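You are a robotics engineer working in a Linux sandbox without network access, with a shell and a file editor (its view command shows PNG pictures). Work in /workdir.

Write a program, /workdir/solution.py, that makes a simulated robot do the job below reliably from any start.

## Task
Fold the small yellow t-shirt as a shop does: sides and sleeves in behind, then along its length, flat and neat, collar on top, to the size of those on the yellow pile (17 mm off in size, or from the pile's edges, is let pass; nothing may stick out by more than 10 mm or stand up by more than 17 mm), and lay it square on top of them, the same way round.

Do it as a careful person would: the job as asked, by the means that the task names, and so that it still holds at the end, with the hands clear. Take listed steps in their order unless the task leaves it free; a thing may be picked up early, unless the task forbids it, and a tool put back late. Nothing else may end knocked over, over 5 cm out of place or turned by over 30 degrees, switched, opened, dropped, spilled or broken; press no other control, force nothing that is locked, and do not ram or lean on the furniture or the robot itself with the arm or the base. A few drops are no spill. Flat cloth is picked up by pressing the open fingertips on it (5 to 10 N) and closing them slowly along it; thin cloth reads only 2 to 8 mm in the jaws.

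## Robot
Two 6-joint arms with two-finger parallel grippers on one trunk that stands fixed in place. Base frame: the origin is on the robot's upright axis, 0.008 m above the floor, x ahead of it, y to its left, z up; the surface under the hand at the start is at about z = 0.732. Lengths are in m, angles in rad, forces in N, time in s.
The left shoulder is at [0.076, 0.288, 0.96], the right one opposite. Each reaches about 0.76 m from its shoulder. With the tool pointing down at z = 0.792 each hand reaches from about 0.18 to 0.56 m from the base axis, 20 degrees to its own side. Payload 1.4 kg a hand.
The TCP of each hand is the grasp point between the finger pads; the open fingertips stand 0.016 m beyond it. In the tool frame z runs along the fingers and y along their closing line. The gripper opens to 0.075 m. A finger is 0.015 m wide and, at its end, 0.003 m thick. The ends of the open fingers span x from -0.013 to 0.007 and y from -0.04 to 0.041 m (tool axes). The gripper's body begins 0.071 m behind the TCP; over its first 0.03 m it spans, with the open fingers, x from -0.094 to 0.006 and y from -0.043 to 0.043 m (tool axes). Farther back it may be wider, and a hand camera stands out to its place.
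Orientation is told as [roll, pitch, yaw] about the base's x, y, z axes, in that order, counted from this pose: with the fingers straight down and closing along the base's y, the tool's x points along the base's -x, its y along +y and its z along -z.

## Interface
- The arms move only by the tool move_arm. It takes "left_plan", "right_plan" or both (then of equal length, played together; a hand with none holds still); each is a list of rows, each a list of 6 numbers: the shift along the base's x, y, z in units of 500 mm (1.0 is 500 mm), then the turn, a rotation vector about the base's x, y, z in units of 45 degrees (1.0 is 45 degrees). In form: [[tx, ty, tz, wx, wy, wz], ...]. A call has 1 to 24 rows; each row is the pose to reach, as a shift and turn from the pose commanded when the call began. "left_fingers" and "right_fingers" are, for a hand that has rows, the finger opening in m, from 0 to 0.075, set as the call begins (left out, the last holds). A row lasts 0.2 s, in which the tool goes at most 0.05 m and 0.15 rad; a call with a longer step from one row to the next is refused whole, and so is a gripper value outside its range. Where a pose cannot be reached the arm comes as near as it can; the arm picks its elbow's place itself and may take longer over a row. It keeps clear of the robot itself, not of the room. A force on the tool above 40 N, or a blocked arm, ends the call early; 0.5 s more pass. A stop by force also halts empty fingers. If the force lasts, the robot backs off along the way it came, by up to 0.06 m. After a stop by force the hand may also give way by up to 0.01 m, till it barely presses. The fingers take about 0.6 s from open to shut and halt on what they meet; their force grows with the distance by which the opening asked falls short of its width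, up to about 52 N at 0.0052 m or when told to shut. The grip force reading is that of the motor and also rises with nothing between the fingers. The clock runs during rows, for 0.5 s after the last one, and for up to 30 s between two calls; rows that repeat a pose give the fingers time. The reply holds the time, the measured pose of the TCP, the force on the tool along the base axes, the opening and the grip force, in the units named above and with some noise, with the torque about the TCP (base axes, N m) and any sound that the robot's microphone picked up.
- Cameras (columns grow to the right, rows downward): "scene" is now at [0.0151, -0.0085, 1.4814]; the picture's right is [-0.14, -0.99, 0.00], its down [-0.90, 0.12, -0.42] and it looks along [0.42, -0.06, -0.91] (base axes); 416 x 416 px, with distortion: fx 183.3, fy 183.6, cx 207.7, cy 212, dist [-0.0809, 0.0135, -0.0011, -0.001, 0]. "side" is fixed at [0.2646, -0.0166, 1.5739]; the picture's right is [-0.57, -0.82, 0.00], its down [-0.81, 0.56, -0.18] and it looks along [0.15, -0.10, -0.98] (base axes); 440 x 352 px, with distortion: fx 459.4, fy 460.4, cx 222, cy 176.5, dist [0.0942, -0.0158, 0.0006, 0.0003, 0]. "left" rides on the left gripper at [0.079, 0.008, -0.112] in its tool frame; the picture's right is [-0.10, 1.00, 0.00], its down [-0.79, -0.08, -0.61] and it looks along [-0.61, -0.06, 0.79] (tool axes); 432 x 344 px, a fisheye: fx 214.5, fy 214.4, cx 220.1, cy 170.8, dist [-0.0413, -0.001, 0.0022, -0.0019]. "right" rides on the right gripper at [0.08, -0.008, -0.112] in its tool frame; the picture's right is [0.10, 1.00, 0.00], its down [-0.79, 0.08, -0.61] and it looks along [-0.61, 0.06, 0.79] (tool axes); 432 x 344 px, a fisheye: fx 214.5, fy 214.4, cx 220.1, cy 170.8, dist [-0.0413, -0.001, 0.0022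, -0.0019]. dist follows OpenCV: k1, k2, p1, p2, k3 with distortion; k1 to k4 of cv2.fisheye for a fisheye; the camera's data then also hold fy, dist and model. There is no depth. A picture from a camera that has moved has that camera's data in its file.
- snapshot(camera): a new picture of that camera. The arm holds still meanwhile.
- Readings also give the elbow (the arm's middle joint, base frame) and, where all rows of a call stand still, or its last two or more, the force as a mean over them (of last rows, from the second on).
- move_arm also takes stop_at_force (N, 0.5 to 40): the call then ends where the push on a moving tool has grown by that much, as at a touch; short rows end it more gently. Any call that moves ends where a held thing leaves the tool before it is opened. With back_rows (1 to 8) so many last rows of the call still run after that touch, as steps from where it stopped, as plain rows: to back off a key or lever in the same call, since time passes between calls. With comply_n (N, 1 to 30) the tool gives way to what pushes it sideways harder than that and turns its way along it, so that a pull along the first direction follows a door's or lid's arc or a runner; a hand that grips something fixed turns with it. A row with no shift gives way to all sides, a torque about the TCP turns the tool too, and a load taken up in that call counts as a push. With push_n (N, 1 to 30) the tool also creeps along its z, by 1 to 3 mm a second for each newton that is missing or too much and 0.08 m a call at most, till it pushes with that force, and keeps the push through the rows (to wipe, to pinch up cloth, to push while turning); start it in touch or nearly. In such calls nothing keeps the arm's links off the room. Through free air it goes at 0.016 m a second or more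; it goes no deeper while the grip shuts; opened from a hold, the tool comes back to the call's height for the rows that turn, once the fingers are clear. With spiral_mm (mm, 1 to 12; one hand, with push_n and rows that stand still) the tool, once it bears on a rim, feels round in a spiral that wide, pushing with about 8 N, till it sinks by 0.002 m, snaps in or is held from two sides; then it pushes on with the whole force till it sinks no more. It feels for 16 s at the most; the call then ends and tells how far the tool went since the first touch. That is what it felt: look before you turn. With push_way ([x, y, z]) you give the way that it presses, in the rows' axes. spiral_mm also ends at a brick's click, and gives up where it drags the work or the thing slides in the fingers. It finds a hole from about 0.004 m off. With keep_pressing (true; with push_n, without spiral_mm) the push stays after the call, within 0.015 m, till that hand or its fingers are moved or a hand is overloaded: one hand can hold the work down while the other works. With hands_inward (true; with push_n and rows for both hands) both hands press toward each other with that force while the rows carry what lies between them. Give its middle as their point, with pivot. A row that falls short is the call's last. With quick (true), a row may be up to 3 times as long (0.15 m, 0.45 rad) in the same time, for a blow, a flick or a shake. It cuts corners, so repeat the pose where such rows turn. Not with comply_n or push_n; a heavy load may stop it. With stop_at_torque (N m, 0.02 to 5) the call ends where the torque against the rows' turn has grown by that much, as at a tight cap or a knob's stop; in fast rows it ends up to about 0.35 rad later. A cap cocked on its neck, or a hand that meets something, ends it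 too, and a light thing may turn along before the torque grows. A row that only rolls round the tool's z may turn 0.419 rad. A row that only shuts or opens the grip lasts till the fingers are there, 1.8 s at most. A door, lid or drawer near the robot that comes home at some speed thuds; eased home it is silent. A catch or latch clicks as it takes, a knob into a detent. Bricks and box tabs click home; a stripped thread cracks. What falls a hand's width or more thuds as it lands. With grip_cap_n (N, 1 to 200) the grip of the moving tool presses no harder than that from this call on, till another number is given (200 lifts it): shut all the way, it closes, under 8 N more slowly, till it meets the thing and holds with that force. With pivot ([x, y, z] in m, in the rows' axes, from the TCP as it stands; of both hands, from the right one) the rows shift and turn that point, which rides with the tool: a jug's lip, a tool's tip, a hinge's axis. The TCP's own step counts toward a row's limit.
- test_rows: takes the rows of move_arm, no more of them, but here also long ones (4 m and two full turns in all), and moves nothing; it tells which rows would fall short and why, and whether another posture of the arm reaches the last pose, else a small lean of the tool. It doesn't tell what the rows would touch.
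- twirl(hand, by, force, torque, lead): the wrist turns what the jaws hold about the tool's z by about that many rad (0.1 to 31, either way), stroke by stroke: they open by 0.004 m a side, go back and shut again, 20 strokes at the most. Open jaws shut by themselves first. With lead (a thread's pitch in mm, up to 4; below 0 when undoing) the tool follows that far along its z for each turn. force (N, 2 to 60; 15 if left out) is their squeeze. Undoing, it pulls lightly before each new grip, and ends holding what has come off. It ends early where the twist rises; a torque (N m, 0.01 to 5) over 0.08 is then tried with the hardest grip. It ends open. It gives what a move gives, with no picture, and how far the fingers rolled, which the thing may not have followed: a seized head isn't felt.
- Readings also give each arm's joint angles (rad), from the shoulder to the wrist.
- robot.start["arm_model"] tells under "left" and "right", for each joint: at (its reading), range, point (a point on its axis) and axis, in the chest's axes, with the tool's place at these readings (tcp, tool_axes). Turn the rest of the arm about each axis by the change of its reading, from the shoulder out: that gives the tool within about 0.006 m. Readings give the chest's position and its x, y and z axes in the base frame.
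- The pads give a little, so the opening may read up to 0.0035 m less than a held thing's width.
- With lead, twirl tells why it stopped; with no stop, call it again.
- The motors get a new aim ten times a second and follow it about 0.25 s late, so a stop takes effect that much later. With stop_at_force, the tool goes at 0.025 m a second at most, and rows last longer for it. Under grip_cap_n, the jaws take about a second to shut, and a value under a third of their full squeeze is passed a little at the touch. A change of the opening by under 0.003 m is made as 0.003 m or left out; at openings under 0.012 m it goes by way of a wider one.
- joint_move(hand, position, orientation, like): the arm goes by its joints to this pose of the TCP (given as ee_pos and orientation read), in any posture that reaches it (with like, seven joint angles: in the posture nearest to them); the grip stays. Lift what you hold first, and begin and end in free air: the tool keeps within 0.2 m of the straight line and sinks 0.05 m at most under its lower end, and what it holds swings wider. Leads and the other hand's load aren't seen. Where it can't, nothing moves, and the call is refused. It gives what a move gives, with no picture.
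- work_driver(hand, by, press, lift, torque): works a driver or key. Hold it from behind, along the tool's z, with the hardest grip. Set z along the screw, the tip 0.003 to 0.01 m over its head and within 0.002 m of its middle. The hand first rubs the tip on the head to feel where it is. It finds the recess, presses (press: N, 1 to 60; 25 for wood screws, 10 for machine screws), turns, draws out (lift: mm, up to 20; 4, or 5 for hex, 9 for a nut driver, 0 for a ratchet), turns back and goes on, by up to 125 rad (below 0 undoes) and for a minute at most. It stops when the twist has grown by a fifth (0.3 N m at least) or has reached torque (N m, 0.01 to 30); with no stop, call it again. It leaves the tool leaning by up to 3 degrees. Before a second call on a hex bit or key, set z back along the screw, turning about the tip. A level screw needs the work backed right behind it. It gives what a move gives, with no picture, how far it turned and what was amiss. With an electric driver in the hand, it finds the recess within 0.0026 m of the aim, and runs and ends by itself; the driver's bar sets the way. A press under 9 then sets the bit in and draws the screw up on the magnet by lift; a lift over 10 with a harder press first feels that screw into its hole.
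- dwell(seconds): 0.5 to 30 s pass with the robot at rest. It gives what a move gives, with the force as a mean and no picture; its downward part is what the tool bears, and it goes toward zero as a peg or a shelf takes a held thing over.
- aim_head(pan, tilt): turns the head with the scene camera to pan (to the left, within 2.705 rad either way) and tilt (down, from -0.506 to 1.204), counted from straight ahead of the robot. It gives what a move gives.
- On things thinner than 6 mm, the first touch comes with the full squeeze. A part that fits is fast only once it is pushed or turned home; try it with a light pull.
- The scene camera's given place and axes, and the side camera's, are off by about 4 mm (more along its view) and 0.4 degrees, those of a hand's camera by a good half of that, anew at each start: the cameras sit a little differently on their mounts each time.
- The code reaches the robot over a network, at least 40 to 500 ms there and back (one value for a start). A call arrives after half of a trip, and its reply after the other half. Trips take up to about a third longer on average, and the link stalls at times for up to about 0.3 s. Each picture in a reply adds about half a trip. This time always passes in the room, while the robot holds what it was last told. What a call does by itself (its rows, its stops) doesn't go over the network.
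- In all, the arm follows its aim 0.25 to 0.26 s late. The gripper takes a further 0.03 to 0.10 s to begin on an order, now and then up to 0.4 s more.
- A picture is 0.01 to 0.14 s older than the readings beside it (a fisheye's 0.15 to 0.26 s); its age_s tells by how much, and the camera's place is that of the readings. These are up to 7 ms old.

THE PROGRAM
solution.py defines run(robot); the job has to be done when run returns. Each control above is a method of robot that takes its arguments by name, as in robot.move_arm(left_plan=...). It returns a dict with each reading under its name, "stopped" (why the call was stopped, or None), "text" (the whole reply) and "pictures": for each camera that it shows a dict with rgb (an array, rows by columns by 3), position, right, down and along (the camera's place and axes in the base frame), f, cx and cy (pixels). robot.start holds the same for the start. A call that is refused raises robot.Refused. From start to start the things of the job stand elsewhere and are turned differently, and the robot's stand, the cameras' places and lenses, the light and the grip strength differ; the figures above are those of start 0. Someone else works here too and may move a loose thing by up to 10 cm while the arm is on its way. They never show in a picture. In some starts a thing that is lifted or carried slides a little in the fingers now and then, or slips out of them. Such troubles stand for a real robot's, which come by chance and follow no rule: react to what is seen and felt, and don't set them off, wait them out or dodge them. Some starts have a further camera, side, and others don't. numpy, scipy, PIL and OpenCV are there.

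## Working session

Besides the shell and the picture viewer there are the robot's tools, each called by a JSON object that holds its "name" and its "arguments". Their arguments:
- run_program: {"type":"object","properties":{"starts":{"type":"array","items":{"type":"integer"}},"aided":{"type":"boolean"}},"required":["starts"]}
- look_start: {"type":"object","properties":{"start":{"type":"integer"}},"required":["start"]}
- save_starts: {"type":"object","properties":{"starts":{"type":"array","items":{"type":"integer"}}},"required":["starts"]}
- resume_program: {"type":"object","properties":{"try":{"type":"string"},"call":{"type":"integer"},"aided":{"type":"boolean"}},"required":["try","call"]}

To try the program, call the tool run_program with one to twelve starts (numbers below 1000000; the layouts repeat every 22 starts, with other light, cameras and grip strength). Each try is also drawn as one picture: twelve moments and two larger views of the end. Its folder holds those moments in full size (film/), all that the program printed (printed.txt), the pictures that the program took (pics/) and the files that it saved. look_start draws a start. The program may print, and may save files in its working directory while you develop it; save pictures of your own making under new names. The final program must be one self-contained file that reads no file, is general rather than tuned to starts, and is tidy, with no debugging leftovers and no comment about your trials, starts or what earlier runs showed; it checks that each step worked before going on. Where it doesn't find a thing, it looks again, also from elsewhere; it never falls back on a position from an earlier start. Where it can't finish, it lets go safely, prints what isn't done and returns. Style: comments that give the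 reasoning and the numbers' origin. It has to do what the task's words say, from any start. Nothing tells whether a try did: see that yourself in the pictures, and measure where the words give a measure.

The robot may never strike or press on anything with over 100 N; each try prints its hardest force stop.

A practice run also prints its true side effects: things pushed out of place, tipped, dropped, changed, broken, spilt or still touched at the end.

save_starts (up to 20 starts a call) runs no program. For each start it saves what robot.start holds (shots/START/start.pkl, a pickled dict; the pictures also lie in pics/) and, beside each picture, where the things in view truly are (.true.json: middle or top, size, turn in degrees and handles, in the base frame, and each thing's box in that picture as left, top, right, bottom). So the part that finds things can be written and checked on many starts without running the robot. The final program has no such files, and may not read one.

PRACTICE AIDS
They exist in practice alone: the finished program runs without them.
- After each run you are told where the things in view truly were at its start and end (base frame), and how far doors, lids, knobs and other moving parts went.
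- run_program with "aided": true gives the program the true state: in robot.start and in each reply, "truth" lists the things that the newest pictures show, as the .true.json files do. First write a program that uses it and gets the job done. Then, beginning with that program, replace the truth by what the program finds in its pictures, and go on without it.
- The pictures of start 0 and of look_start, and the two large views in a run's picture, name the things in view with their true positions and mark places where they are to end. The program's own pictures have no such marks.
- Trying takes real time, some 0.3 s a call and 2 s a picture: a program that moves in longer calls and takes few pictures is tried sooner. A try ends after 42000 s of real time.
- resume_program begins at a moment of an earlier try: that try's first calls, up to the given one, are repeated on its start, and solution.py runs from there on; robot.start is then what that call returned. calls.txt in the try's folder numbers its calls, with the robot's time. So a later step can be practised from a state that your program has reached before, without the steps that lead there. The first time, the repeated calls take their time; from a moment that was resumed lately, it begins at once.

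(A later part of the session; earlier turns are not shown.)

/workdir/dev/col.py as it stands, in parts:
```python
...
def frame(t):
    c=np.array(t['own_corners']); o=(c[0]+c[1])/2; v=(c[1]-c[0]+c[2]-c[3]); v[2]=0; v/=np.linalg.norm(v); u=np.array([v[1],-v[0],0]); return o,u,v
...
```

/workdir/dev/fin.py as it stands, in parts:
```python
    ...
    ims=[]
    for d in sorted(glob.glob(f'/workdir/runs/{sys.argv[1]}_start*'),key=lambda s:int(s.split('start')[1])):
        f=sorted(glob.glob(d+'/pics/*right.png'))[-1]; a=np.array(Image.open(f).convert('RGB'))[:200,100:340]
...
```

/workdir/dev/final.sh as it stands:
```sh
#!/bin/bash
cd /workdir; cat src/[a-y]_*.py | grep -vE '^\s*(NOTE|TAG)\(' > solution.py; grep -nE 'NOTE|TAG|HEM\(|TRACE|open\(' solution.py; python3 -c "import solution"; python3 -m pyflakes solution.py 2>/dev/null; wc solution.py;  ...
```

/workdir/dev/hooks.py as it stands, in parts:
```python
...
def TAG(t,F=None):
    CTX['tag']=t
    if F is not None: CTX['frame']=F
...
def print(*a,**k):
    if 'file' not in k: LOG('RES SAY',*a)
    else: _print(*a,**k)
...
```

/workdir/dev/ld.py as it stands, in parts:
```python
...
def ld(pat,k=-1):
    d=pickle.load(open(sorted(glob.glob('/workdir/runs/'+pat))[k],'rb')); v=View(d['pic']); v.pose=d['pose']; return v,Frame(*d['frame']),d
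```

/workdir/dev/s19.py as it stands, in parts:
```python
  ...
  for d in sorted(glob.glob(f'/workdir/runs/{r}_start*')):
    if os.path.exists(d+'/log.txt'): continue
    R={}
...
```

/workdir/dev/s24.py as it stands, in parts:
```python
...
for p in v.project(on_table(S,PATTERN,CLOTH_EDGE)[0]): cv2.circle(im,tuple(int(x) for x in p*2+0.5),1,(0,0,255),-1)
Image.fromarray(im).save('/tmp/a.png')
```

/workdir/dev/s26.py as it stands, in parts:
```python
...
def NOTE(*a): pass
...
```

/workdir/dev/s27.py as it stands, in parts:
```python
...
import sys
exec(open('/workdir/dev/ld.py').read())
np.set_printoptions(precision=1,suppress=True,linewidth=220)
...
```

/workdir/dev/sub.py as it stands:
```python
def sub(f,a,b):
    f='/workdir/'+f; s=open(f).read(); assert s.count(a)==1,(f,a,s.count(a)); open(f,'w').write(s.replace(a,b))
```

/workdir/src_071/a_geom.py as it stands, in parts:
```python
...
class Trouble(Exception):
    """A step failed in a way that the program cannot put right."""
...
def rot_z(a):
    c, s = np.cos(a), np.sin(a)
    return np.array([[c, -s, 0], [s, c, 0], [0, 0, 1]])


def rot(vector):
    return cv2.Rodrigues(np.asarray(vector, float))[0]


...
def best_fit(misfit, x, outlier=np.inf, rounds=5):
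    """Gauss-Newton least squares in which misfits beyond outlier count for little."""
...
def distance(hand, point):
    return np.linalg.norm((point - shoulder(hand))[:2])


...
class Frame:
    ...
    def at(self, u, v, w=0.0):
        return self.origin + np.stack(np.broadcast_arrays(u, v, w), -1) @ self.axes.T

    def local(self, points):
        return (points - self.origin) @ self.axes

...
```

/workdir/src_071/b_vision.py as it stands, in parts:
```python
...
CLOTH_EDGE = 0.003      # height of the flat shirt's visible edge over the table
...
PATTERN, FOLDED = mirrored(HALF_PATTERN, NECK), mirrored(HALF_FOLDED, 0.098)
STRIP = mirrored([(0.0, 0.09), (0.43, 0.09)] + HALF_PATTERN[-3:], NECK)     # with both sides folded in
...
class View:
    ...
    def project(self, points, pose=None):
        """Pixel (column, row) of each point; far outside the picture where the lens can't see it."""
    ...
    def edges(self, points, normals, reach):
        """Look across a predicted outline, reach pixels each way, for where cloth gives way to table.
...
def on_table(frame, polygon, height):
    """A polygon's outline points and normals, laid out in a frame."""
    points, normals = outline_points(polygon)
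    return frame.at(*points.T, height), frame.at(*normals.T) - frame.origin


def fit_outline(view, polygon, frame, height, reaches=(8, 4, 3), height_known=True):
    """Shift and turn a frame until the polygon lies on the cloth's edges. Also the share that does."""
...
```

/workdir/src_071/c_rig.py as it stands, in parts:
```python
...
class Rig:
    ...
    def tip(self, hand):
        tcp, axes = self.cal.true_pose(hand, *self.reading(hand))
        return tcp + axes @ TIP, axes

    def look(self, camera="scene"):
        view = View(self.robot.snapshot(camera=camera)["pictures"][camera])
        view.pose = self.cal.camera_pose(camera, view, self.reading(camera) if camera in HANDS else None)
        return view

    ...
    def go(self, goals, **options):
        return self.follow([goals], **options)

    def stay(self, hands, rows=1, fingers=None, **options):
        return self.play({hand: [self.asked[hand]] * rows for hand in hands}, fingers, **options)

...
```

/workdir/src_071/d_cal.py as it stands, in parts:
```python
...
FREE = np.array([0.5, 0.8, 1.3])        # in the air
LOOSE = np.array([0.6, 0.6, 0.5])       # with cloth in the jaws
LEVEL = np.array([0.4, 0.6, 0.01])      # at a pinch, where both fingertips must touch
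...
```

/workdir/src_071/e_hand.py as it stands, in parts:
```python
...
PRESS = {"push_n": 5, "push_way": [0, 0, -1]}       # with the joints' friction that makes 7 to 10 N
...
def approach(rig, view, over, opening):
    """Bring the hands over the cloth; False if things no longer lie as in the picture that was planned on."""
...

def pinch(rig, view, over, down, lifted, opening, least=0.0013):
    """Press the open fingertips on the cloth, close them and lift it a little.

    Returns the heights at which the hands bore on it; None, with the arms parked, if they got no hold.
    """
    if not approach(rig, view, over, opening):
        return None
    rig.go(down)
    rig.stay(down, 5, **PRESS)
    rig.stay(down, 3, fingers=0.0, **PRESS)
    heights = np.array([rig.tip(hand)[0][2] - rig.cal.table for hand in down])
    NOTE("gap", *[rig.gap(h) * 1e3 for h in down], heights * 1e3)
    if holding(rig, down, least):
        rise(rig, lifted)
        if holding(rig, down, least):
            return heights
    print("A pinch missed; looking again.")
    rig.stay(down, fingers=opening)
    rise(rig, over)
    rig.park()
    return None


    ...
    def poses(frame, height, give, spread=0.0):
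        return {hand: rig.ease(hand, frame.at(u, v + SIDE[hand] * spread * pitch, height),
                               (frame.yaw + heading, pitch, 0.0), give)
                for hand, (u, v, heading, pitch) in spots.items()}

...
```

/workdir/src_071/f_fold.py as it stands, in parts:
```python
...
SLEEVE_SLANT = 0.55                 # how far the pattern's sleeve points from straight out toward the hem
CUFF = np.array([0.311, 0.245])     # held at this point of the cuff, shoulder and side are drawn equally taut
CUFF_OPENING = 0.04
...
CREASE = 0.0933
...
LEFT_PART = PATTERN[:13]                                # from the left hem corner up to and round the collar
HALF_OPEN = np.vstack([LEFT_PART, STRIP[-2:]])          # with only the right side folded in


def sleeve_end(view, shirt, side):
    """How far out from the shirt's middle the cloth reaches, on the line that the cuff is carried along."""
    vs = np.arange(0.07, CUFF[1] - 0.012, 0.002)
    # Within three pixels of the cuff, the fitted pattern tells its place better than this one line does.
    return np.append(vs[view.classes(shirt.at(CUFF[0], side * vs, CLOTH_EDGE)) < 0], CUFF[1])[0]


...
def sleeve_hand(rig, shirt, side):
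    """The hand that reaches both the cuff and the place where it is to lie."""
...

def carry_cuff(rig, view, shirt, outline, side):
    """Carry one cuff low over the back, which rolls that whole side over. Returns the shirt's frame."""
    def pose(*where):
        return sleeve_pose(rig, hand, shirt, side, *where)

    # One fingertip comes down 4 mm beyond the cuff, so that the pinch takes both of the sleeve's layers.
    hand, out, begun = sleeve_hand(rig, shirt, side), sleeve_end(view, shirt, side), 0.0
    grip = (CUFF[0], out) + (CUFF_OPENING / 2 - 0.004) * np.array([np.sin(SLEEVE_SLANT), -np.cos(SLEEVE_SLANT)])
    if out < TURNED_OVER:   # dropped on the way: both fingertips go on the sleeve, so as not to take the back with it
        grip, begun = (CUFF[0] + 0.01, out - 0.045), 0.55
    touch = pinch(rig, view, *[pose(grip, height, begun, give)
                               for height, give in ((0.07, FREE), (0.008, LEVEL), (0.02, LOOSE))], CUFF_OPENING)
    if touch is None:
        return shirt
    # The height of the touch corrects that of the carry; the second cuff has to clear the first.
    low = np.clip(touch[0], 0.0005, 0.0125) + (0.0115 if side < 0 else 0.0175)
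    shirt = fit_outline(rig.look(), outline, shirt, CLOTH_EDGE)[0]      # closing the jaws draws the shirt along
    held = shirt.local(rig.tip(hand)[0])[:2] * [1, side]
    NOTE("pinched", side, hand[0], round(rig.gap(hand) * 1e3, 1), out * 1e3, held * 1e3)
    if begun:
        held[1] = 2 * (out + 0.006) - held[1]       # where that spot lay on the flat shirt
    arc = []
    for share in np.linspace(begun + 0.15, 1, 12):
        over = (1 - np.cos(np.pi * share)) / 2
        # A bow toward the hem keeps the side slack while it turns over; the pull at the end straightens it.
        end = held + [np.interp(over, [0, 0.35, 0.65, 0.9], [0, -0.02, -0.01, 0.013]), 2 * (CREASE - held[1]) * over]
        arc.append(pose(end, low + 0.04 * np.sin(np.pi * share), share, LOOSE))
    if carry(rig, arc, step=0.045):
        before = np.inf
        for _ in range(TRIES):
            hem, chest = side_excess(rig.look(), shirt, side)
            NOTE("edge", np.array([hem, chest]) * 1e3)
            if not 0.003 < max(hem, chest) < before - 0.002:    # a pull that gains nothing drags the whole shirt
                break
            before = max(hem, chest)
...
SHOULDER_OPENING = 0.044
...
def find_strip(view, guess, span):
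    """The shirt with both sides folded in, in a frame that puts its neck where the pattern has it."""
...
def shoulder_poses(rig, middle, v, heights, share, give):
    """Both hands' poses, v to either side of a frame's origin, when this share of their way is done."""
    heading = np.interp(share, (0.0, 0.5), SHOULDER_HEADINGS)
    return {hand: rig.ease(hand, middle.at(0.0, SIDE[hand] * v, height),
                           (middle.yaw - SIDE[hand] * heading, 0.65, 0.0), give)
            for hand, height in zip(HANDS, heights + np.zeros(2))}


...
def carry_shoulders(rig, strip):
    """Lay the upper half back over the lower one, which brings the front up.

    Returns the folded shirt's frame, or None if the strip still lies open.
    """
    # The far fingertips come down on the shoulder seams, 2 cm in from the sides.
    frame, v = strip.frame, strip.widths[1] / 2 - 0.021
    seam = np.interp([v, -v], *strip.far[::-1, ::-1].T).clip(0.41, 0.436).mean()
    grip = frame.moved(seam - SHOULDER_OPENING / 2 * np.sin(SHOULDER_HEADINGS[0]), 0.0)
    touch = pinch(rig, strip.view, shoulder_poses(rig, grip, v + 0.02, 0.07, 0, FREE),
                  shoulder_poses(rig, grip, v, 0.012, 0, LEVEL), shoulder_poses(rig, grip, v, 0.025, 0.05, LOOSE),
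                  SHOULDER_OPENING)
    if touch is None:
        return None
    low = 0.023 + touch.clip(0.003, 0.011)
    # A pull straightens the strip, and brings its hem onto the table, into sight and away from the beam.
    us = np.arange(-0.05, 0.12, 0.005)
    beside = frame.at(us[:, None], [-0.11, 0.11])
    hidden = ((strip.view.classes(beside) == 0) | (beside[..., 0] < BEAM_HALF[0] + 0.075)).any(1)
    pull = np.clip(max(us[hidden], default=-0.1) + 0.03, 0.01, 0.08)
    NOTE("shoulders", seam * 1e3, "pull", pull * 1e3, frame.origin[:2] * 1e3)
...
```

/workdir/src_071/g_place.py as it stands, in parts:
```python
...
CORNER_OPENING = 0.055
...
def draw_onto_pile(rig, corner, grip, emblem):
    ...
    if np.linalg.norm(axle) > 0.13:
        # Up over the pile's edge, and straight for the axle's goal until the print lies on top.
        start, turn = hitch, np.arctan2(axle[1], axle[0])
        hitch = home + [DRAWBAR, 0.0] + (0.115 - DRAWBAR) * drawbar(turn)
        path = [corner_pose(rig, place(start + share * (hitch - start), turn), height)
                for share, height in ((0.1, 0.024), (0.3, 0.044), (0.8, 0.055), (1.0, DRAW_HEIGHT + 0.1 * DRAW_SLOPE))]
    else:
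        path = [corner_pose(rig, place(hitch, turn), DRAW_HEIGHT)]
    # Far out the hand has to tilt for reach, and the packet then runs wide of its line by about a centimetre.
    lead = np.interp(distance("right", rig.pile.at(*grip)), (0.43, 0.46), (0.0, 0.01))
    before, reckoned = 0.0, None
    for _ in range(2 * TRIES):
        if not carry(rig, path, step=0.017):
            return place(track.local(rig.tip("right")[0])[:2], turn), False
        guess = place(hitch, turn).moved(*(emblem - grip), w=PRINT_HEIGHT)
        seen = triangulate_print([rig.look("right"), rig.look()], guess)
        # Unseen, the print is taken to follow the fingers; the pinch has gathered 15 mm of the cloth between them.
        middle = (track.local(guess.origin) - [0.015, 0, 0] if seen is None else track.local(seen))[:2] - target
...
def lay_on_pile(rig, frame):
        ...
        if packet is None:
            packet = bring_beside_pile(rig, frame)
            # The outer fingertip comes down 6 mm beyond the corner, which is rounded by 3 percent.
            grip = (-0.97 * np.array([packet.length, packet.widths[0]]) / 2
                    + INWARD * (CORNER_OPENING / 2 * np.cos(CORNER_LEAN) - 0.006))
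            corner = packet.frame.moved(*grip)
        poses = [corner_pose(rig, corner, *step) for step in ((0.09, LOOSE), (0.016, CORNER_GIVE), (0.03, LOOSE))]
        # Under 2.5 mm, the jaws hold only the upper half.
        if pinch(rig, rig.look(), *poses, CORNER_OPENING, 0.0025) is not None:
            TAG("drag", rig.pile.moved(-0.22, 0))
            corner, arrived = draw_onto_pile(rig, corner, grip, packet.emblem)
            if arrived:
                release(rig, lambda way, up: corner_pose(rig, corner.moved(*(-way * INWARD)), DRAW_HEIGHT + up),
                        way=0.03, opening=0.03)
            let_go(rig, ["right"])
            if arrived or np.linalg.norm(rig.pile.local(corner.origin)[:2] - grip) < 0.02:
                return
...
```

{"name": "run_program", "arguments": {"starts": [35,32,28,45,26,29,22,27,33,34,36,43], "aided": true}}

```text
start 35: the program ran to its end; ended at 107 s after 60 calls; force stops 0; side effects: none; picture: runs/074_start35/film.png
truly, at the start (base frame, m): small yellow t-shirt middle [0.483, -0.062, 0.75], its own corners (two of the hem, then the upper outer ends) [[0.211, -0.15, 0.749], [0.313, 0.167, 0.749], [0.669, 0.144, 0.75], [0.515, -0.337, 0.75]], the middle of its top edge [0.676, -0.124, 0.749], 100% lying open; folded yellow t-shirt middle [0.396, -0.555, 0.778], turned -128.0 degrees; folded yellow t-shirt middle [0.405, -0.553, 0.757], turned -131.0 degrees
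truly, at the end (base frame, m): small yellow t-shirt middle [0.472, -0.037, 0.755], its own corners (two of the hem, then the upper outer ends) [[0.24, -0.021, 0.754], [0.289, 0.104, 0.759], [0.572, -0.133, 0.764], [0.603, -0.045, 0.761]], the middle of its top edge [0.658, -0.101, 0.749], 50% lying open; folded yellow t-shirt middle [0.396, -0.555, 0.778], turned -128.0 degrees; folded yellow t-shirt middle [0.405, -0.553, 0.757], turned -131.0 degrees

start 32: the program ran to its end; ended at 91 s after 58 calls; force stops 0; side effects: none; picture: runs/074_start32/film.png
truly, at the start (base frame, m): small yellow t-shirt middle [0.538, 0.174, 0.74], its own corners (two of the hem, then the upper outer ends) [[0.399, -0.075, 0.74], [0.258, 0.227, 0.74], [0.535, 0.451, 0.741], [0.749, -0.007, 0.741]], the middle of its top edge [0.722, 0.259, 0.74], 100% lying open; folded yellow t-shirt middle [0.432, -0.294, 0.769], turned -81.0 degrees; folded yellow t-shirt middle [0.441, -0.29, 0.748], turned -83.0 degrees
truly, at the end (base frame, m): small yellow t-shirt middle [0.468, 0.295, 0.745], its own corners (two of the hem, then the upper outer ends) [[0.278, 0.176, 0.744], [0.243, 0.244, 0.745], [0.598, 0.286, 0.766], [0.552, 0.402, 0.753]], the middle of its top edge [0.649, 0.374, 0.74], 49% lying open

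start 28: the program ran to its end; ended at 105 s after 65 calls; force stops 0; side effects: none; picture: runs/074_start28/film.png
truly, at the start (base frame, m): small yellow t-shirt middle [0.57, 0.146, 0.752], its own corners (two of the hem, then the upper outer ends) [[0.367, -0.055, 0.751], [0.315, 0.274, 0.751], [0.643, 0.413, 0.752], [0.722, -0.085, 0.752]], the middle of its top edge [0.77, 0.178, 0.751], 100% lying open
truly, at the end (base frame, m): small yellow t-shirt middle [0.47, 0.204, 0.757], its own corners (two of the hem, then the upper outer ends) [[0.259, 0.107, 0.756], [0.241, 0.227, 0.755], [0.594, 0.16, 0.773], [0.586, 0.266, 0.763]], the middle of its top edge [0.666, 0.238, 0.751], 50% lying open

start 45: the program ran to its end; ended at 94 s after 60 calls; force stops 0; side effects: none; picture: runs/074_start45/film.png
truly, at the start (base frame, m): small yellow t-shirt middle [0.501, 0.154, 0.736], its own corners (two of the hem, then the upper outer ends) [[0.296, -0.044, 0.735], [0.248, 0.285, 0.736], [0.578, 0.42, 0.736], [0.651, -0.079, 0.736]], the middle of its top edge [0.702, 0.183, 0.735], 100% lying open; folded yellow t-shirt middle [0.5, -0.231, 0.765], turned -101.0 degrees; folded yellow t-shirt middle [0.508, -0.226, 0.743], turned -104.0 degrees
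truly, at the end (base frame, m): small yellow t-shirt middle [0.494, 0.254, 0.741], its own corners (two of the hem, then the upper outer ends) [[0.267, 0.199, 0.74], [0.265, 0.276, 0.74], [0.616, 0.203, 0.758], [0.606, 0.317, 0.748]], the middle of its top edge [0.692, 0.282, 0.735], 50% lying open

start 26: the program ran to its end; ended at 70 s after 51 calls; force stops 0; side effects: none; picture: runs/074_start26/film.png
truly, at the start (base frame, m): small yellow t-shirt middle [0.431, -0.02, 0.749], its own corners (two of the hem, then the upper outer ends) [[0.196, -0.182, 0.749], [0.203, 0.151, 0.749], [0.55, 0.229, 0.749], [0.54, -0.275, 0.75]], the middle of its top edge [0.634, -0.025, 0.748], 100% lying open; folded yellow t-shirt middle [0.369, -0.49, 0.778], turned -87.0 degrees; folded yellow t-shirt middle [0.381, -0.483, 0.757], turned -90.0 degrees
truly, at the end (base frame, m): small yellow t-shirt middle [0.437, -0.018, 0.754], its own corners (two of the hem, then the upper outer ends) [[0.209, -0.05, 0.754], [0.216, 0.044, 0.753], [0.547, -0.086, 0.769], [0.552, 0.046, 0.757]], the middle of its top edge [0.635, -0.015, 0.748], 50% lying open; folded yellow t-shirt middle [0.369, -0.49, 0.778], turned -87.0 degrees; folded yellow t-shirt middle [0.381, -0.483, 0.757], turned -90.0 degrees

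start 29: the program ran to its end; ended at 102 s after 59 calls; force stops 0; side effects: none; picture: runs/074_start29/film.png
truly, at the start (base frame, m): small yellow t-shirt middle [0.46, 0.137, 0.738], its own corners (two of the hem, then the upper outer ends) [[0.234, -0.038, 0.738], [0.221, 0.295, 0.738], [0.564, 0.394, 0.739], [0.584, -0.11, 0.739]], the middle of its top edge [0.662, 0.145, 0.738], 100% lying open; folded yellow t-shirt middle [0.431, -0.325, 0.767], turned -55.0 degrees; folded yellow t-shirt middle [0.437, -0.315, 0.746], turned -57.0 degrees
truly, at the end (base frame, m): small yellow t-shirt middle [0.444, 0.153, 0.744], its own corners (two of the hem, then the upper outer ends) [[0.223, 0.076, 0.744], [0.22, 0.217, 0.742], [0.555, 0.092, 0.757], [0.564, 0.202, 0.754]], the middle of its top edge [0.642, 0.163, 0.738], 51% lying open

start 22: the program ran to its end; ended at 95 s after 64 calls; force stops 0; side effects: none; picture: runs/074_start22/film.png
truly, at the start (base frame, m): small yellow t-shirt middle [0.489, -0.038, 0.735], its own corners (two of the hem, then the upper outer ends) [[0.285, -0.237, 0.734], [0.235, 0.092, 0.734], [0.564, 0.229, 0.735], [0.641, -0.27, 0.735]], the middle of its top edge [0.689, -0.007, 0.734], 100% lying open; folded yellow t-shirt middle [0.349, -0.512, 0.763], turned -117.0 degrees; folded yellow t-shirt middle [0.358, -0.51, 0.742], turned -119.0 degrees
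truly, at the end (base frame, m): small yellow t-shirt middle [0.472, -0.022, 0.739], its own corners (two of the hem, then the upper outer ends) [[0.249, -0.086, 0.74], [0.241, -0.007, 0.74], [0.595, -0.067, 0.755], [0.572, 0.06, 0.746]], the middle of its top edge [0.668, 0.01, 0.734], 50% lying open; folded yellow t-shirt middle [0.349, -0.512, 0.763], turned -117.0 degrees; folded yellow t-shirt middle [0.358, -0.51, 0.742], turned -119.0 degrees

start 27: the program ran to its end; ended at 71 s after 51 calls; force stops 0; side effects: none; picture: runs/074_start27/film.png
truly, at the start (base frame, m): small yellow t-shirt middle [0.449, -0.039, 0.75], its own corners (two of the hem, then the upper outer ends) [[0.208, -0.193, 0.749], [0.226, 0.139, 0.75], [0.576, 0.207, 0.75], [0.55, -0.297, 0.75]], the middle of its top edge [0.651, -0.05, 0.749], 100% lying open; folded yellow t-shirt middle [0.436, -0.504, 0.779], turned -74.0 degrees; folded yellow t-shirt middle [0.446, -0.493, 0.758], turned -77.0 degrees
truly, at the end (base frame, m): small yellow t-shirt middle [0.454, -0.04, 0.755], its own corners (two of the hem, then the upper outer ends) [[0.224, -0.065, 0.755], [0.23, 0.018, 0.755], [0.564, -0.114, 0.773], [0.573, 0.022, 0.759]], the middle of its top edge [0.653, -0.047, 0.749], 50% lying open; folded yellow t-shirt middle [0.436, -0.504, 0.779], turned -74.0 degrees; folded yellow t-shirt middle [0.446, -0.493, 0.758], turned -77.0 degrees

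start 33: the program ran to its end; ended at 67 s after 49 calls; force stops 0; side effects: none; picture: runs/074_start33/film.png
truly, at the start (base frame, m): small yellow t-shirt middle [0.441, -0.026, 0.735], its own corners (two of the hem, then the upper outer ends) [[0.208, -0.191, 0.735], [0.211, 0.142, 0.735], [0.558, 0.225, 0.736], [0.554, -0.279, 0.736]], the middle of its top edge [0.644, -0.028, 0.734], 100% lying open; folded yellow t-shirt middle [0.302, -0.443, 0.764], turned -85.0 degrees; folded yellow t-shirt middle [0.314, -0.433, 0.743], turned -88.0 degrees
truly, at the end (base frame, m): small yellow t-shirt middle [0.447, -0.027, 0.74], its own corners (two of the hem, then the upper outer ends) [[0.217, -0.069, 0.74], [0.228, 0.038, 0.739], [0.565, -0.091, 0.757], [0.566, 0.015, 0.749]], the middle of its top edge [0.645, -0.024, 0.734], 50% lying open; folded yellow t-shirt middle [0.302, -0.443, 0.764], turned -85.0 degrees; folded yellow t-shirt middle [0.314, -0.433, 0.743], turned -88.0 degrees

start 34: the program ran to its end; ended at 103 s after 59 calls; force stops 0; side effects: none; picture: runs/074_start34/film.png
truly, at the start (base frame, m): small yellow t-shirt middle [0.52, -0.101, 0.738], its own corners (two of the hem, then the upper outer ends) [[0.285, -0.263, 0.737], [0.292, 0.07, 0.738], [0.64, 0.149, 0.739], [0.629, -0.355, 0.738]], the middle of its top edge [0.723, -0.105, 0.737], 100% lying open; folded yellow t-shirt middle [0.384, -0.537, 0.767], turned -82.0 degrees; folded yellow t-shirt middle [0.394, -0.53, 0.746], turned -85.0 degrees
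truly, at the end (base frame, m): small yellow t-shirt middle [0.456, -0.157, 0.743], its own corners (two of the hem, then the upper outer ends) [[0.228, -0.192, 0.743], [0.23, -0.112, 0.743], [0.572, -0.22, 0.761], [0.577, -0.11, 0.751]], the middle of its top edge [0.654, -0.154, 0.737], 50% lying open; folded yellow t-shirt middle [0.384, -0.537, 0.767], turned -82.0 degrees; folded yellow t-shirt middle [0.394, -0.53, 0.746], turned -85.0 degrees

start 36: the program ran to its end; ended at 101 s after 58 calls; force stops 0; side effects: none; picture: runs/074_start36/film.png
truly, at the start (base frame, m): small yellow t-shirt middle [0.523, -0.033, 0.739], its own corners (two of the hem, then the upper outer ends) [[0.318, -0.232, 0.739], [0.269, 0.098, 0.739], [0.599, 0.233, 0.74], [0.673, -0.266, 0.74]], the middle of its top edge [0.723, -0.003, 0.739], 100% lying open; folded yellow t-shirt middle [0.543, -0.463, 0.768], turned -81.0 degrees; folded yellow t-shirt middle [0.554, -0.451, 0.747], turned -84.0 degrees
truly, at the end (base frame, m): small yellow t-shirt middle [0.49, 0.004, 0.744], its own corners (two of the hem, then the upper outer ends) [[0.268, -0.056, 0.744], [0.263, 0.043, 0.744], [0.608, -0.056, 0.759], [0.614, 0.052, 0.752]], the middle of its top edge [0.688, 0.019, 0.739], 50% lying open

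start 43: the program ran to its end; ended at 88 s after 60 calls; force stops 0; side effects: none; picture: runs/074_start43/film.png
truly, at the start (base frame, m): small yellow t-shirt middle [0.482, 0.057, 0.741], its own corners (two of the hem, then the upper outer ends) [[0.211, -0.032, 0.74], [0.311, 0.286, 0.741], [0.667, 0.264, 0.741], [0.516, -0.218, 0.741]], the middle of its top edge [0.675, -0.004, 0.74], 100% lying open; folded yellow t-shirt middle [0.343, -0.442, 0.77], turned -98.0 degrees; folded yellow t-shirt middle [0.353, -0.441, 0.748], turned -101.0 degrees
truly, at the end (base frame, m): small yellow t-shirt middle [0.464, 0.043, 0.746], its own corners (two of the hem, then the upper outer ends) [[0.242, 0.09, 0.745], [0.268, 0.164, 0.745], [0.554, -0.052, 0.764], [0.601, 0.048, 0.753]], the middle of its top edge [0.653, -0.013, 0.74], 50% lying open; folded yellow t-shirt middle [0.343, -0.442, 0.77], turned -98.0 degrees; folded yellow t-shirt middle [0.353, -0.441, 0.748], turned -101.0 degrees
```

```bash
cd /workdir && dev/final.sh >/dev/null; cat dev/ld.py | cut -c1-200; cat > dev/s29.py <<'E'
exec(open('/workdir/dev/ld.py').read())
np.set_printoptions(precision=0,suppress=True,linewidth=220)
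def L(f): return ld(f.split('runs/')[1])
def F(x): return '['+' '.join('%3.0f'%v for v in x)+']'
def offset(v,S,side,tip,zfix=None,turn=0.01):
    P,Nn=on_table(S,PATTERN,CLOTH_EDGE); l=S.local(P); k=(side*l[:,1]>0.12)&(l[:,0]>0.2); P,Nn=P[k],Nn[k]
    p,A=v.pose; x=np.zeros(6)
    pose=lambda x:(tip+x[:3]+rot(x[3:])@(p-tip),rot(x[3:])@A)
    for reach in (30,12,5):
        v.pose=pose(x); seen,found,across=v.edges(P,Nn,reach)
        f=lambda x:np.concatenate([np.sum((v.project(seen,pose(x))-found)*across,1),x[3:]/turn,x[:3]/0.02,[] if zfix is None else [(x[2]-zfix)/0.0003]])
        x,r=best_fit(f,x)
    v.pose=p,A; return x[:3]@S.axes*1e3,len(seen),r[:len(seen)].std()
ims=[]
for d in sorted(glob.glob(f'/workdir/runs/{sys.argv[1]}_start*')):
    s=int(d.split('start')[1]); log=open(d+'/log.txt').read().splitlines(); gaps=[l.split()[2] for l in log if 'RES gap' in l]
    v,S,_=L(glob.glob(d+'/v*strip.pkl')[0]); st=find_strip(v,S,0.15); nk=st.frame.local(np.array([t for t in _['truth'] if 'neck' in t][0]['neck']))[1]
    for j,(side,t) in enumerate(((-1,'side'),(1,'side2'))):
        out=[]
        for w in('over','press'):
            f=glob.glob(d+f'/v*_{t}{w}.pkl')[0]; v,S,D=L(f); h='left' if '_left_' in f else 'right'; tip=D['tips'][h][0]; loc=S.local(tip)
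            o,n,rms=offset(v,S,side,tip,None,0.002); R=np.array([[np.cos(.55),np.sin(.55)*side],[-np.sin(.55),np.cos(.55)*side]])
            out.append('%s %s n%2d %.1f'%(w,F([*R@o[:2],o[2]]),n,rms))
            if w=='over':
                im=D['pic']['rgb'].copy()
                for p in v.project(on_table(S,PATTERN,CLOTH_EDGE)[0]): cv2.circle(im,tuple(int(x) for x in p+0.5),1,(0,0,255),-1)
                cv2.putText(im,str(s),(5,15),0,0.6,(255,0,255)); ims.append(cv2.resize(im[:230],None,fx=0.7,fy=0.7,interpolation=cv2.INTER_AREA))
        true=loc*1e3+o; c=R@(true[:2]-1e3*CUFF*[1,side])
        hh='left' if side>0 else 'right'; e=side*1e3*(np.interp([0.02,0.22,0.40],*st.sides[hh][::side].T)-nk)
        print('L%2d'%(s%22),'%2d'%side,h[0],' | '.join(out),'| true',F([*c,true[2]]),'touch %2.0f'%(loc[2]*1e3),'gap',gaps[j],'edge',F(e))
Image.fromarray(np.vstack([np.hstack(ims[k:k+6]) for k in range(0,len(ims),6)])).save('/tmp/a.png')
E
python3 dev/s29.py 074 | grep -v '^strip'
```

```text
import sys,pickle,os,glob
from PIL import Image,ImageDraw
for f in sorted(glob.glob('/workdir/src/[a-y]_*.py')): exec(open(f).read())
np.set_printoptions(suppress=True,linewidth=200)
def ld(pat,k=-1):
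    d=pickle.load(open(sorted(glob.glob('/workdir/runs/'+pat))[k],'rb')); v=View(d['pic']); v.pose=d['pose']; return v,Frame(*d['frame']),dTraceback (most recent call last):
  File "/workdir/dev/s29.py", line 17, in <module>
    v,S,_=L(glob.glob(d+'/v*strip.pkl')[0]); st=find_strip(v,S,0.15); nk=st.frame.local(np.array([t for t in _['truth'] if 'neck' in t][0]['neck']))[1]
                                                ~~~~~~~~~~^^^^^^^^^^
  File "<string>", line 158, in find_strip
NameError: name 'NOTE' is not defined
```

```bash
cd /workdir && sed -i '2i def NOTE(*a): pass' dev/s29.py && python3 dev/s29.py 074
```

```text
L 0 -1 r over [ -1  -2   1] n37 0.5 | press [ -1   1   2] n31 1.2 | true [  2 -17   6] touch  4 gap 3.2 edge [ 87  86  86]
L 0  1 l over [  3  -3   1] n32 0.2 | press [ -0  -2   3] n26 1.2 | true [  1 -20   7] touch  4 gap 3.6 edge [ 87  79  85]
L 4 -1 r over [ -1   0   4] n36 0.5 | press [ -1   2   3] n33 1.1 | true [ -0 -16   6] touch  3 gap 3.2 edge [ 92  92  91]
L 4  1 l over [ -3  -1   2] n37 0.5 | press [ -4  -2   1] n28 1.0 | true [ -3 -19   6] touch  5 gap 3.7 edge [ 81  77  80]
L 5 -1 r over [ -0  -1   2] n37 0.6 | press [  0   0   2] n33 1.0 | true [  1 -17   7] touch  5 gap 3.0 edge [ 87  87  87]
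L 5  1 l over [ -3   0   3] n36 0.6 | press [ -3   1   2] n30 1.2 | true [ -2 -17   7] touch  4 gap 3.0 edge [ 85  81  84]
L 6 -1 l over [  1  -2  -1] n33 0.3 | press [ -1  -3  -0] n33 1.0 | true [  3 -20   6] touch  6 gap 2.9 edge [ 82  86  84]
L 6  1 l over [ -2   1   1] n36 0.7 | press [ -3   1   1] n28 0.9 | true [ -0 -17   7] touch  6 gap 3.1 edge [ 84  84  87]
L 7 -1 l over [ -5   9  -1] n32 0.4 | press [ -3   5  -3] n32 1.1 | true [  4 -11   5] touch  8 gap 2.7 edge [ 90  92  93]
L 7  1 l over [  5   1  -2] n32 0.2 | press [ -2   1   1] n26 1.0 | true [  1 -19   5] touch  4 gap 3.4 edge [ 80  78  83]
L10 -1 l over [-13   6  -6] n38 0.7 | press [-10   4  -5] n31 0.8 | true [ -8 -11   4] touch  9 gap 2.6 edge [ 80  90  87]
L10  1 l over [ -2   1   4] n35 0.6 | press [ -3   2   3] n28 0.9 | true [ -0 -16   6] touch  3 gap 3.1 edge [ 77  76  85]
L11 -1 r over [ -1  -0   3] n36 0.4 | press [  0   2   3] n32 1.0 | true [  3 -15   6] touch  3 gap 3.1 edge [ 83  84  85]
L11  1 l over [ -2   2   3] n37 0.6 | press [ -2   2   3] n29 0.9 | true [ -0 -14   7] touch  4 gap 2.9 edge [ 86  83  88]
L12 -1 r over [  3  -1   1] n36 0.6 | press [  2   0   1] n32 1.0 | true [  6 -17   6] touch  5 gap 3.1 edge [ 89  89  89]
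L12  1 r over [ -3  -1   2] n36 0.4 | press [ -3  -3  -0] n30 1.0 | true [  0 -19   6] touch  6 gap 4.2 edge [ 81  79  80]
L13 -1 r over [  2  -0   4] n36 0.4 | press [  3   0   3] n30 1.1 | true [  3 -19   5] touch  2 gap 3.1 edge [ 81  84  85]
L13  1 l over [ -8   2  13] n32 0.5 | press [  7   4  -2] n29 1.5 | true [ 10 -14   9] touch 11 gap 3.1 edge [ 87  83  90]
L14 -1 r over [  4   1   1] n36 0.6 | press [  4   2   0] n32 0.9 | true [  5 -16   5] touch  5 gap 3.0 edge [ 89  89  90]
L14  1 l over [ -4  -0   4] n37 0.5 | press [ -6   2   4] n27 1.1 | true [ -5 -16   8] touch  4 gap 3.0 edge [ 81  78  82]
L21 -1 r over [ -1  -1   4] n36 0.4 | press [  1  -0   2] n32 1.0 | true [  0 -17   6] touch  4 gap 3.2 edge [ 78  84  86]
L21  1 l over [ -4   1   2] n36 0.5 | press [ -3   2   2] n28 1.1 | true [ -1 -17   6] touch  4 gap 2.9 edge [ 82  82  88]
L 1 -1 l over [ -1   1   1] n34 0.3 | press [ -3   2   1] n32 0.9 | true [  0 -14   5] touch  5 gap 2.8 edge [ 85  85  82]
L 1  1 l over [ -2   0   1] n36 0.6 | press [ -2   1   0] n28 1.0 | true [ -2 -18   5] touch  5 gap 3.1 edge [ 87  81  85]
```

View /tmp/a.png

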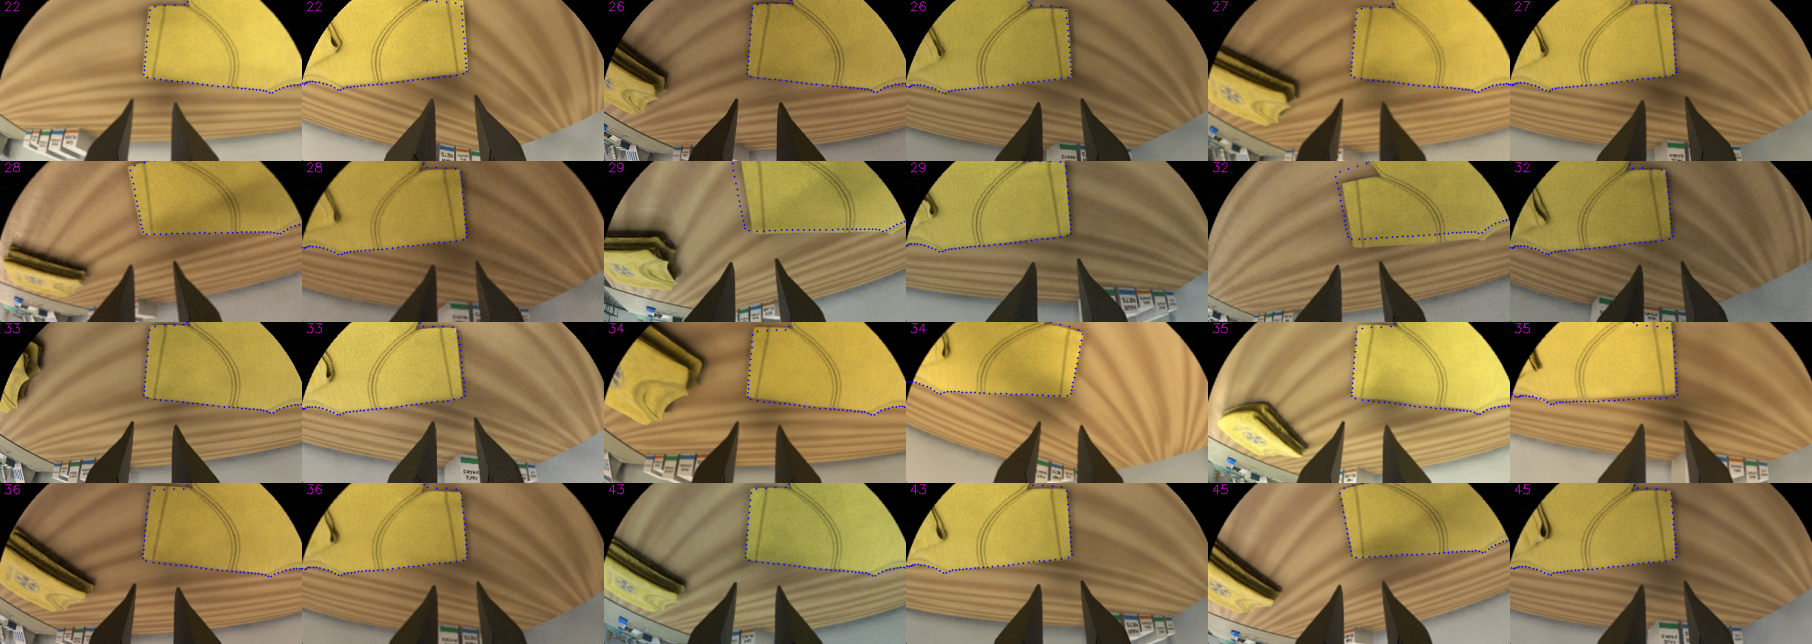

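```bash
cd /workdir && python3 - <<'E'
exec(open('dev/sub.py').read())
import inspect; print(open('dev/sub.py').read())
E
cat > /tmp/t.py <<'E'
exec(open('/workdir/dev/ld.py').read())
SLEEVES={1:PATTERN[1:7],-1:PATTERN[-7:-1]}
for d in sorted(glob.glob('/workdir/runs/074_start*')):
    s=int(d.split('start')[1]); o=[]
    for side,t in ((-1,'side'),(1,'side2')):
        for w in('over','press'):
            v,S,D=ld(glob.glob(d+f'/v*_{t}{w}.pkl')[0].split('runs/')[1])
            seen,share=fit_outline(v,SLEEVES[side],S,CLOTH_EDGE,(30,12,6),height_known=False)
            m=S.local(seen.at(*CUFF*[1,side]))*[1,side,1]-[*CUFF,0]; m[:2]=rot_z(-.55)[:2,:2]@m[:2]
            o.append('[%3.0f %3.0f %3.0f] %.2f'%(*(-m*1e3),share))
    print('L%2d'%(s%22),' | '.join(o))
E
python3 /tmp/t.py
```

```text
def sub(f,a,b):
    f='/workdir/'+f; s=open(f).read(); assert s.count(a)==1,(f,a,s.count(a)); open(f,'w').write(s.replace(a,b))

L 0 [ -1  -2   1] 0.64 | [ -3   2   2] 0.46 | [ 13  -2  -9] 0.54 | [ -2  -0   2] 0.42
L 4 [ -1   0   4] 0.64 | [ -4   3   4] 0.50 | [ -4  -1   3] 0.64 | [ -6  -0   2] 0.46
L 5 [ -1  -1   3] 0.64 | [ -2   1   3] 0.54 | [ -3   1   2] 0.64 | [ -4   3   2] 0.44
L 6 [  1  -2  -1] 0.58 | [ -3  -3   1] 0.54 | [ -2   0   2] 0.60 | [ -4   2   1] 0.38
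L 7 [ 10  11 -13] 0.56 | [ -3   6  -3] 0.52 | [  5   1  -3] 0.54 | [ -3   1   2] 0.38
L10 [-13   5  -5] 0.64 | [-11   4  -4] 0.46 | [ -3   1   4] 0.60 | [ -5   2   3] 0.38
L11 [ -1  -0   3] 0.64 | [ -2   3   3] 0.52 | [ -3   3   3] 0.64 | [ -3   3   3] 0.44
L12 [  3  -2   3] 0.64 | [  1   0   2] 0.50 | [ -3  -1   1] 0.64 | [ -5  -2   0] 0.46
L13 [  2  -1   4] 0.64 | [  1   0   4] 0.44 | [  4   2   2] 0.56 | [  7   7  -4] 0.46
L14 [  4   0   1] 0.64 | [  2   2   1] 0.50 | [ -5  -0   5] 0.64 | [ -7   4   3] 0.40
L21 [ -1  -0   4] 0.64 | [ -1  -0   3] 0.50 | [ -4   1   1] 0.64 | [ -4   4   1] 0.40
L 1 [ -1   1   0] 0.60 | [ -4   2   1] 0.54 | [ -3   0   1] 0.62 | [ -3   2  -0] 0.44
```

```bash
cd /workdir && python3 - <<'E'
exec(open('dev/sub.py').read())
sub('src/e_hand.py','''def pinch(rig, view, over, down, lifted, opening, least=0.0013):''','''def pinch(rig, over, down, lifted, opening, least=0.0013):''')
sub('src/e_hand.py','''    if not approach(rig, view, over, opening):
        return None
    rig.go(down)
    rig.stay(down, 5, **PRESS)''','''    rig.go(down)
    rig.stay(down, 5, **PRESS)''')
sub('src/f_fold.py','CUFF = np.array([0.311, 0.245])','CUFF = np.array([0.309, 0.244])')
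sub('src/f_fold.py','''HALF_OPEN = np.vstack([LEFT_PART, STRIP[-2:]])          # with only the right side folded in
''','''HALF_OPEN = np.vstack([LEFT_PART, STRIP[-2:]])          # with only the right side folded in
SLEEVES = {1: PATTERN[1:7], -1: PATTERN[-7:-1]}         # between the armpit and the shoulder seam
''')
sub('src/f_fold.py','''def carry_cuff(rig, view, shirt, outline, side):''','''def sight_cuff(view, shirt, side):
    """Where a hand's camera sees the cuff of a flat sleeve, as a shift (u, v) from where the head saw it.

    At far reach or with the wrist much bent, the calibration can leave a hand a centimetre off.
    It would then pinch only one layer, which leaves the shoulder too wide.
    """
    seen, share = fit_outline(view, SLEEVES[side], shirt, CLOTH_EDGE, (30, 12, 6), height_known=False)
    shift = shirt.local(seen.at(CUFF[0], side * CUFF[1]))[:2] * [1, side] - CUFF
    NOTE("sight", shift * 1e3, share * 100)
    return shift if share > 0.3 and np.linalg.norm(shift) < 0.02 else np.zeros(2)


def carry_cuff(rig, view, shirt, outline, side):''')
sub('src/f_fold.py','''    # One fingertip comes down 4 mm beyond the cuff, so that the pinch takes both of the sleeve's layers.
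    hand, out, begun = sleeve_hand(rig, shirt, side), sleeve_end(view, shirt, side), 0.0
    grip = (CUFF[0], out) + (CUFF_OPENING / 2 - 0.004) *''','''    # One fingertip comes down 5 mm beyond the cuff, so that the pinch takes both of the sleeve's layers.
    hand, out, begun, shift = sleeve_hand(rig, shirt, side), sleeve_end(view, shirt, side), 0.0, np.zeros(2)
    grip = (CUFF[0], out) + (CUFF_OPENING / 2 - 0.005) *''')
sub('src/f_fold.py','''    touch = pinch(rig, view, *[pose(grip, height, begun, give)
                               for height, give in ((0.07, FREE), (0.008, LEVEL), (0.02, LOOSE))], CUFF_OPENING)
''','''    over = pose(grip, 0.07, begun, FREE)
    if not approach(rig, view, over, CUFF_OPENING):
        return shirt
    if out == CUFF[1]:
        rig.go(pose(grip, 0.02, 0.0, LEVEL), rest=1)
        shift = sight_cuff(rig.look(hand), shirt, side)
    down, lifted = pose(grip + shift, 0.008, begun, LEVEL), pose(grip + shift, 0.02, begun, LOOSE)
    touch = pinch(rig, over, down, lifted, CUFF_OPENING)
''')
sub('src/f_fold.py','''    held = shirt.local(rig.tip(hand)[0])[:2] * [1, side]
''','''    held = shirt.local(rig.tip(hand)[0])[:2] * [1, side] - shift
''')
sub('src/f_fold.py','''        over = (1 - np.cos(np.pi * share)) / 2
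        # A bow toward the hem keeps the side slack while it turns over; the pull at the end straightens it.
        end = held + [np.interp(over, [0, 0.35, 0.65, 0.9], [0, -0.02, -0.01, 0.013]), 2 * (CREASE - held[1]) * over]
''','''        way = (1 - np.cos(np.pi * share)) / 2
        # A bow toward the hem keeps the side slack while it turns over; the pull at the end straightens it.
        end = held + [np.interp(way, [0, 0.35, 0.65, 0.9], [0, -0.02, -0.01, 0.013]), 2 * (CREASE - held[1]) * way]
''')
sub('src/f_fold.py','''    touch = pinch(rig, strip.view, shoulder_poses(rig, grip, v + 0.02, 0.07, 0, FREE),
                  shoulder_poses(rig, grip, v, 0.012, 0, LEVEL), shoulder_poses(rig, grip, v, 0.025, 0.05, LOOSE),
                  SHOULDER_OPENING)
''','''    over, down, lifted = (shoulder_poses(rig, grip, *where)
                          for where in ((v + 0.02, 0.07, 0, FREE), (v, 0.012, 0, LEVEL), (v, 0.025, 0.05, LOOSE)))
    if not approach(rig, strip.view, over, SHOULDER_OPENING):
        return None
    touch = pinch(rig, over, down, lifted, SHOULDER_OPENING)
''')
sub('src/g_place.py','''        if pinch(rig, rig.look(), *poses, CORNER_OPENING, 0.0025) is not None:''','''        if (approach(rig, rig.look(), poses[0], CORNER_OPENING)
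                and pinch(rig, *poses, CORNER_OPENING, 0.0025) is not None):''')
sub('src/g_place.py','''runs wide of its line by about a centimetre.
    lead = np.interp(distance("right", rig.pile.at(*grip)), (0.43, 0.46), (0.0, 0.01))''','''runs about 5 mm wide of its line.
    lead = np.interp(distance("right", rig.pile.at(*grip)), (0.43, 0.46), (0.0, 0.005))''')
E
cat > dev/var_cuff.py <<'E'

def fold_length(rig, frame):
    TAG("strip", frame); find_strip(rig.look(), frame, 0.15)
    raise Trouble("experiment ends here")
E
dev/mk.sh dev/var_cuff.py
```

```text
(no output)
```

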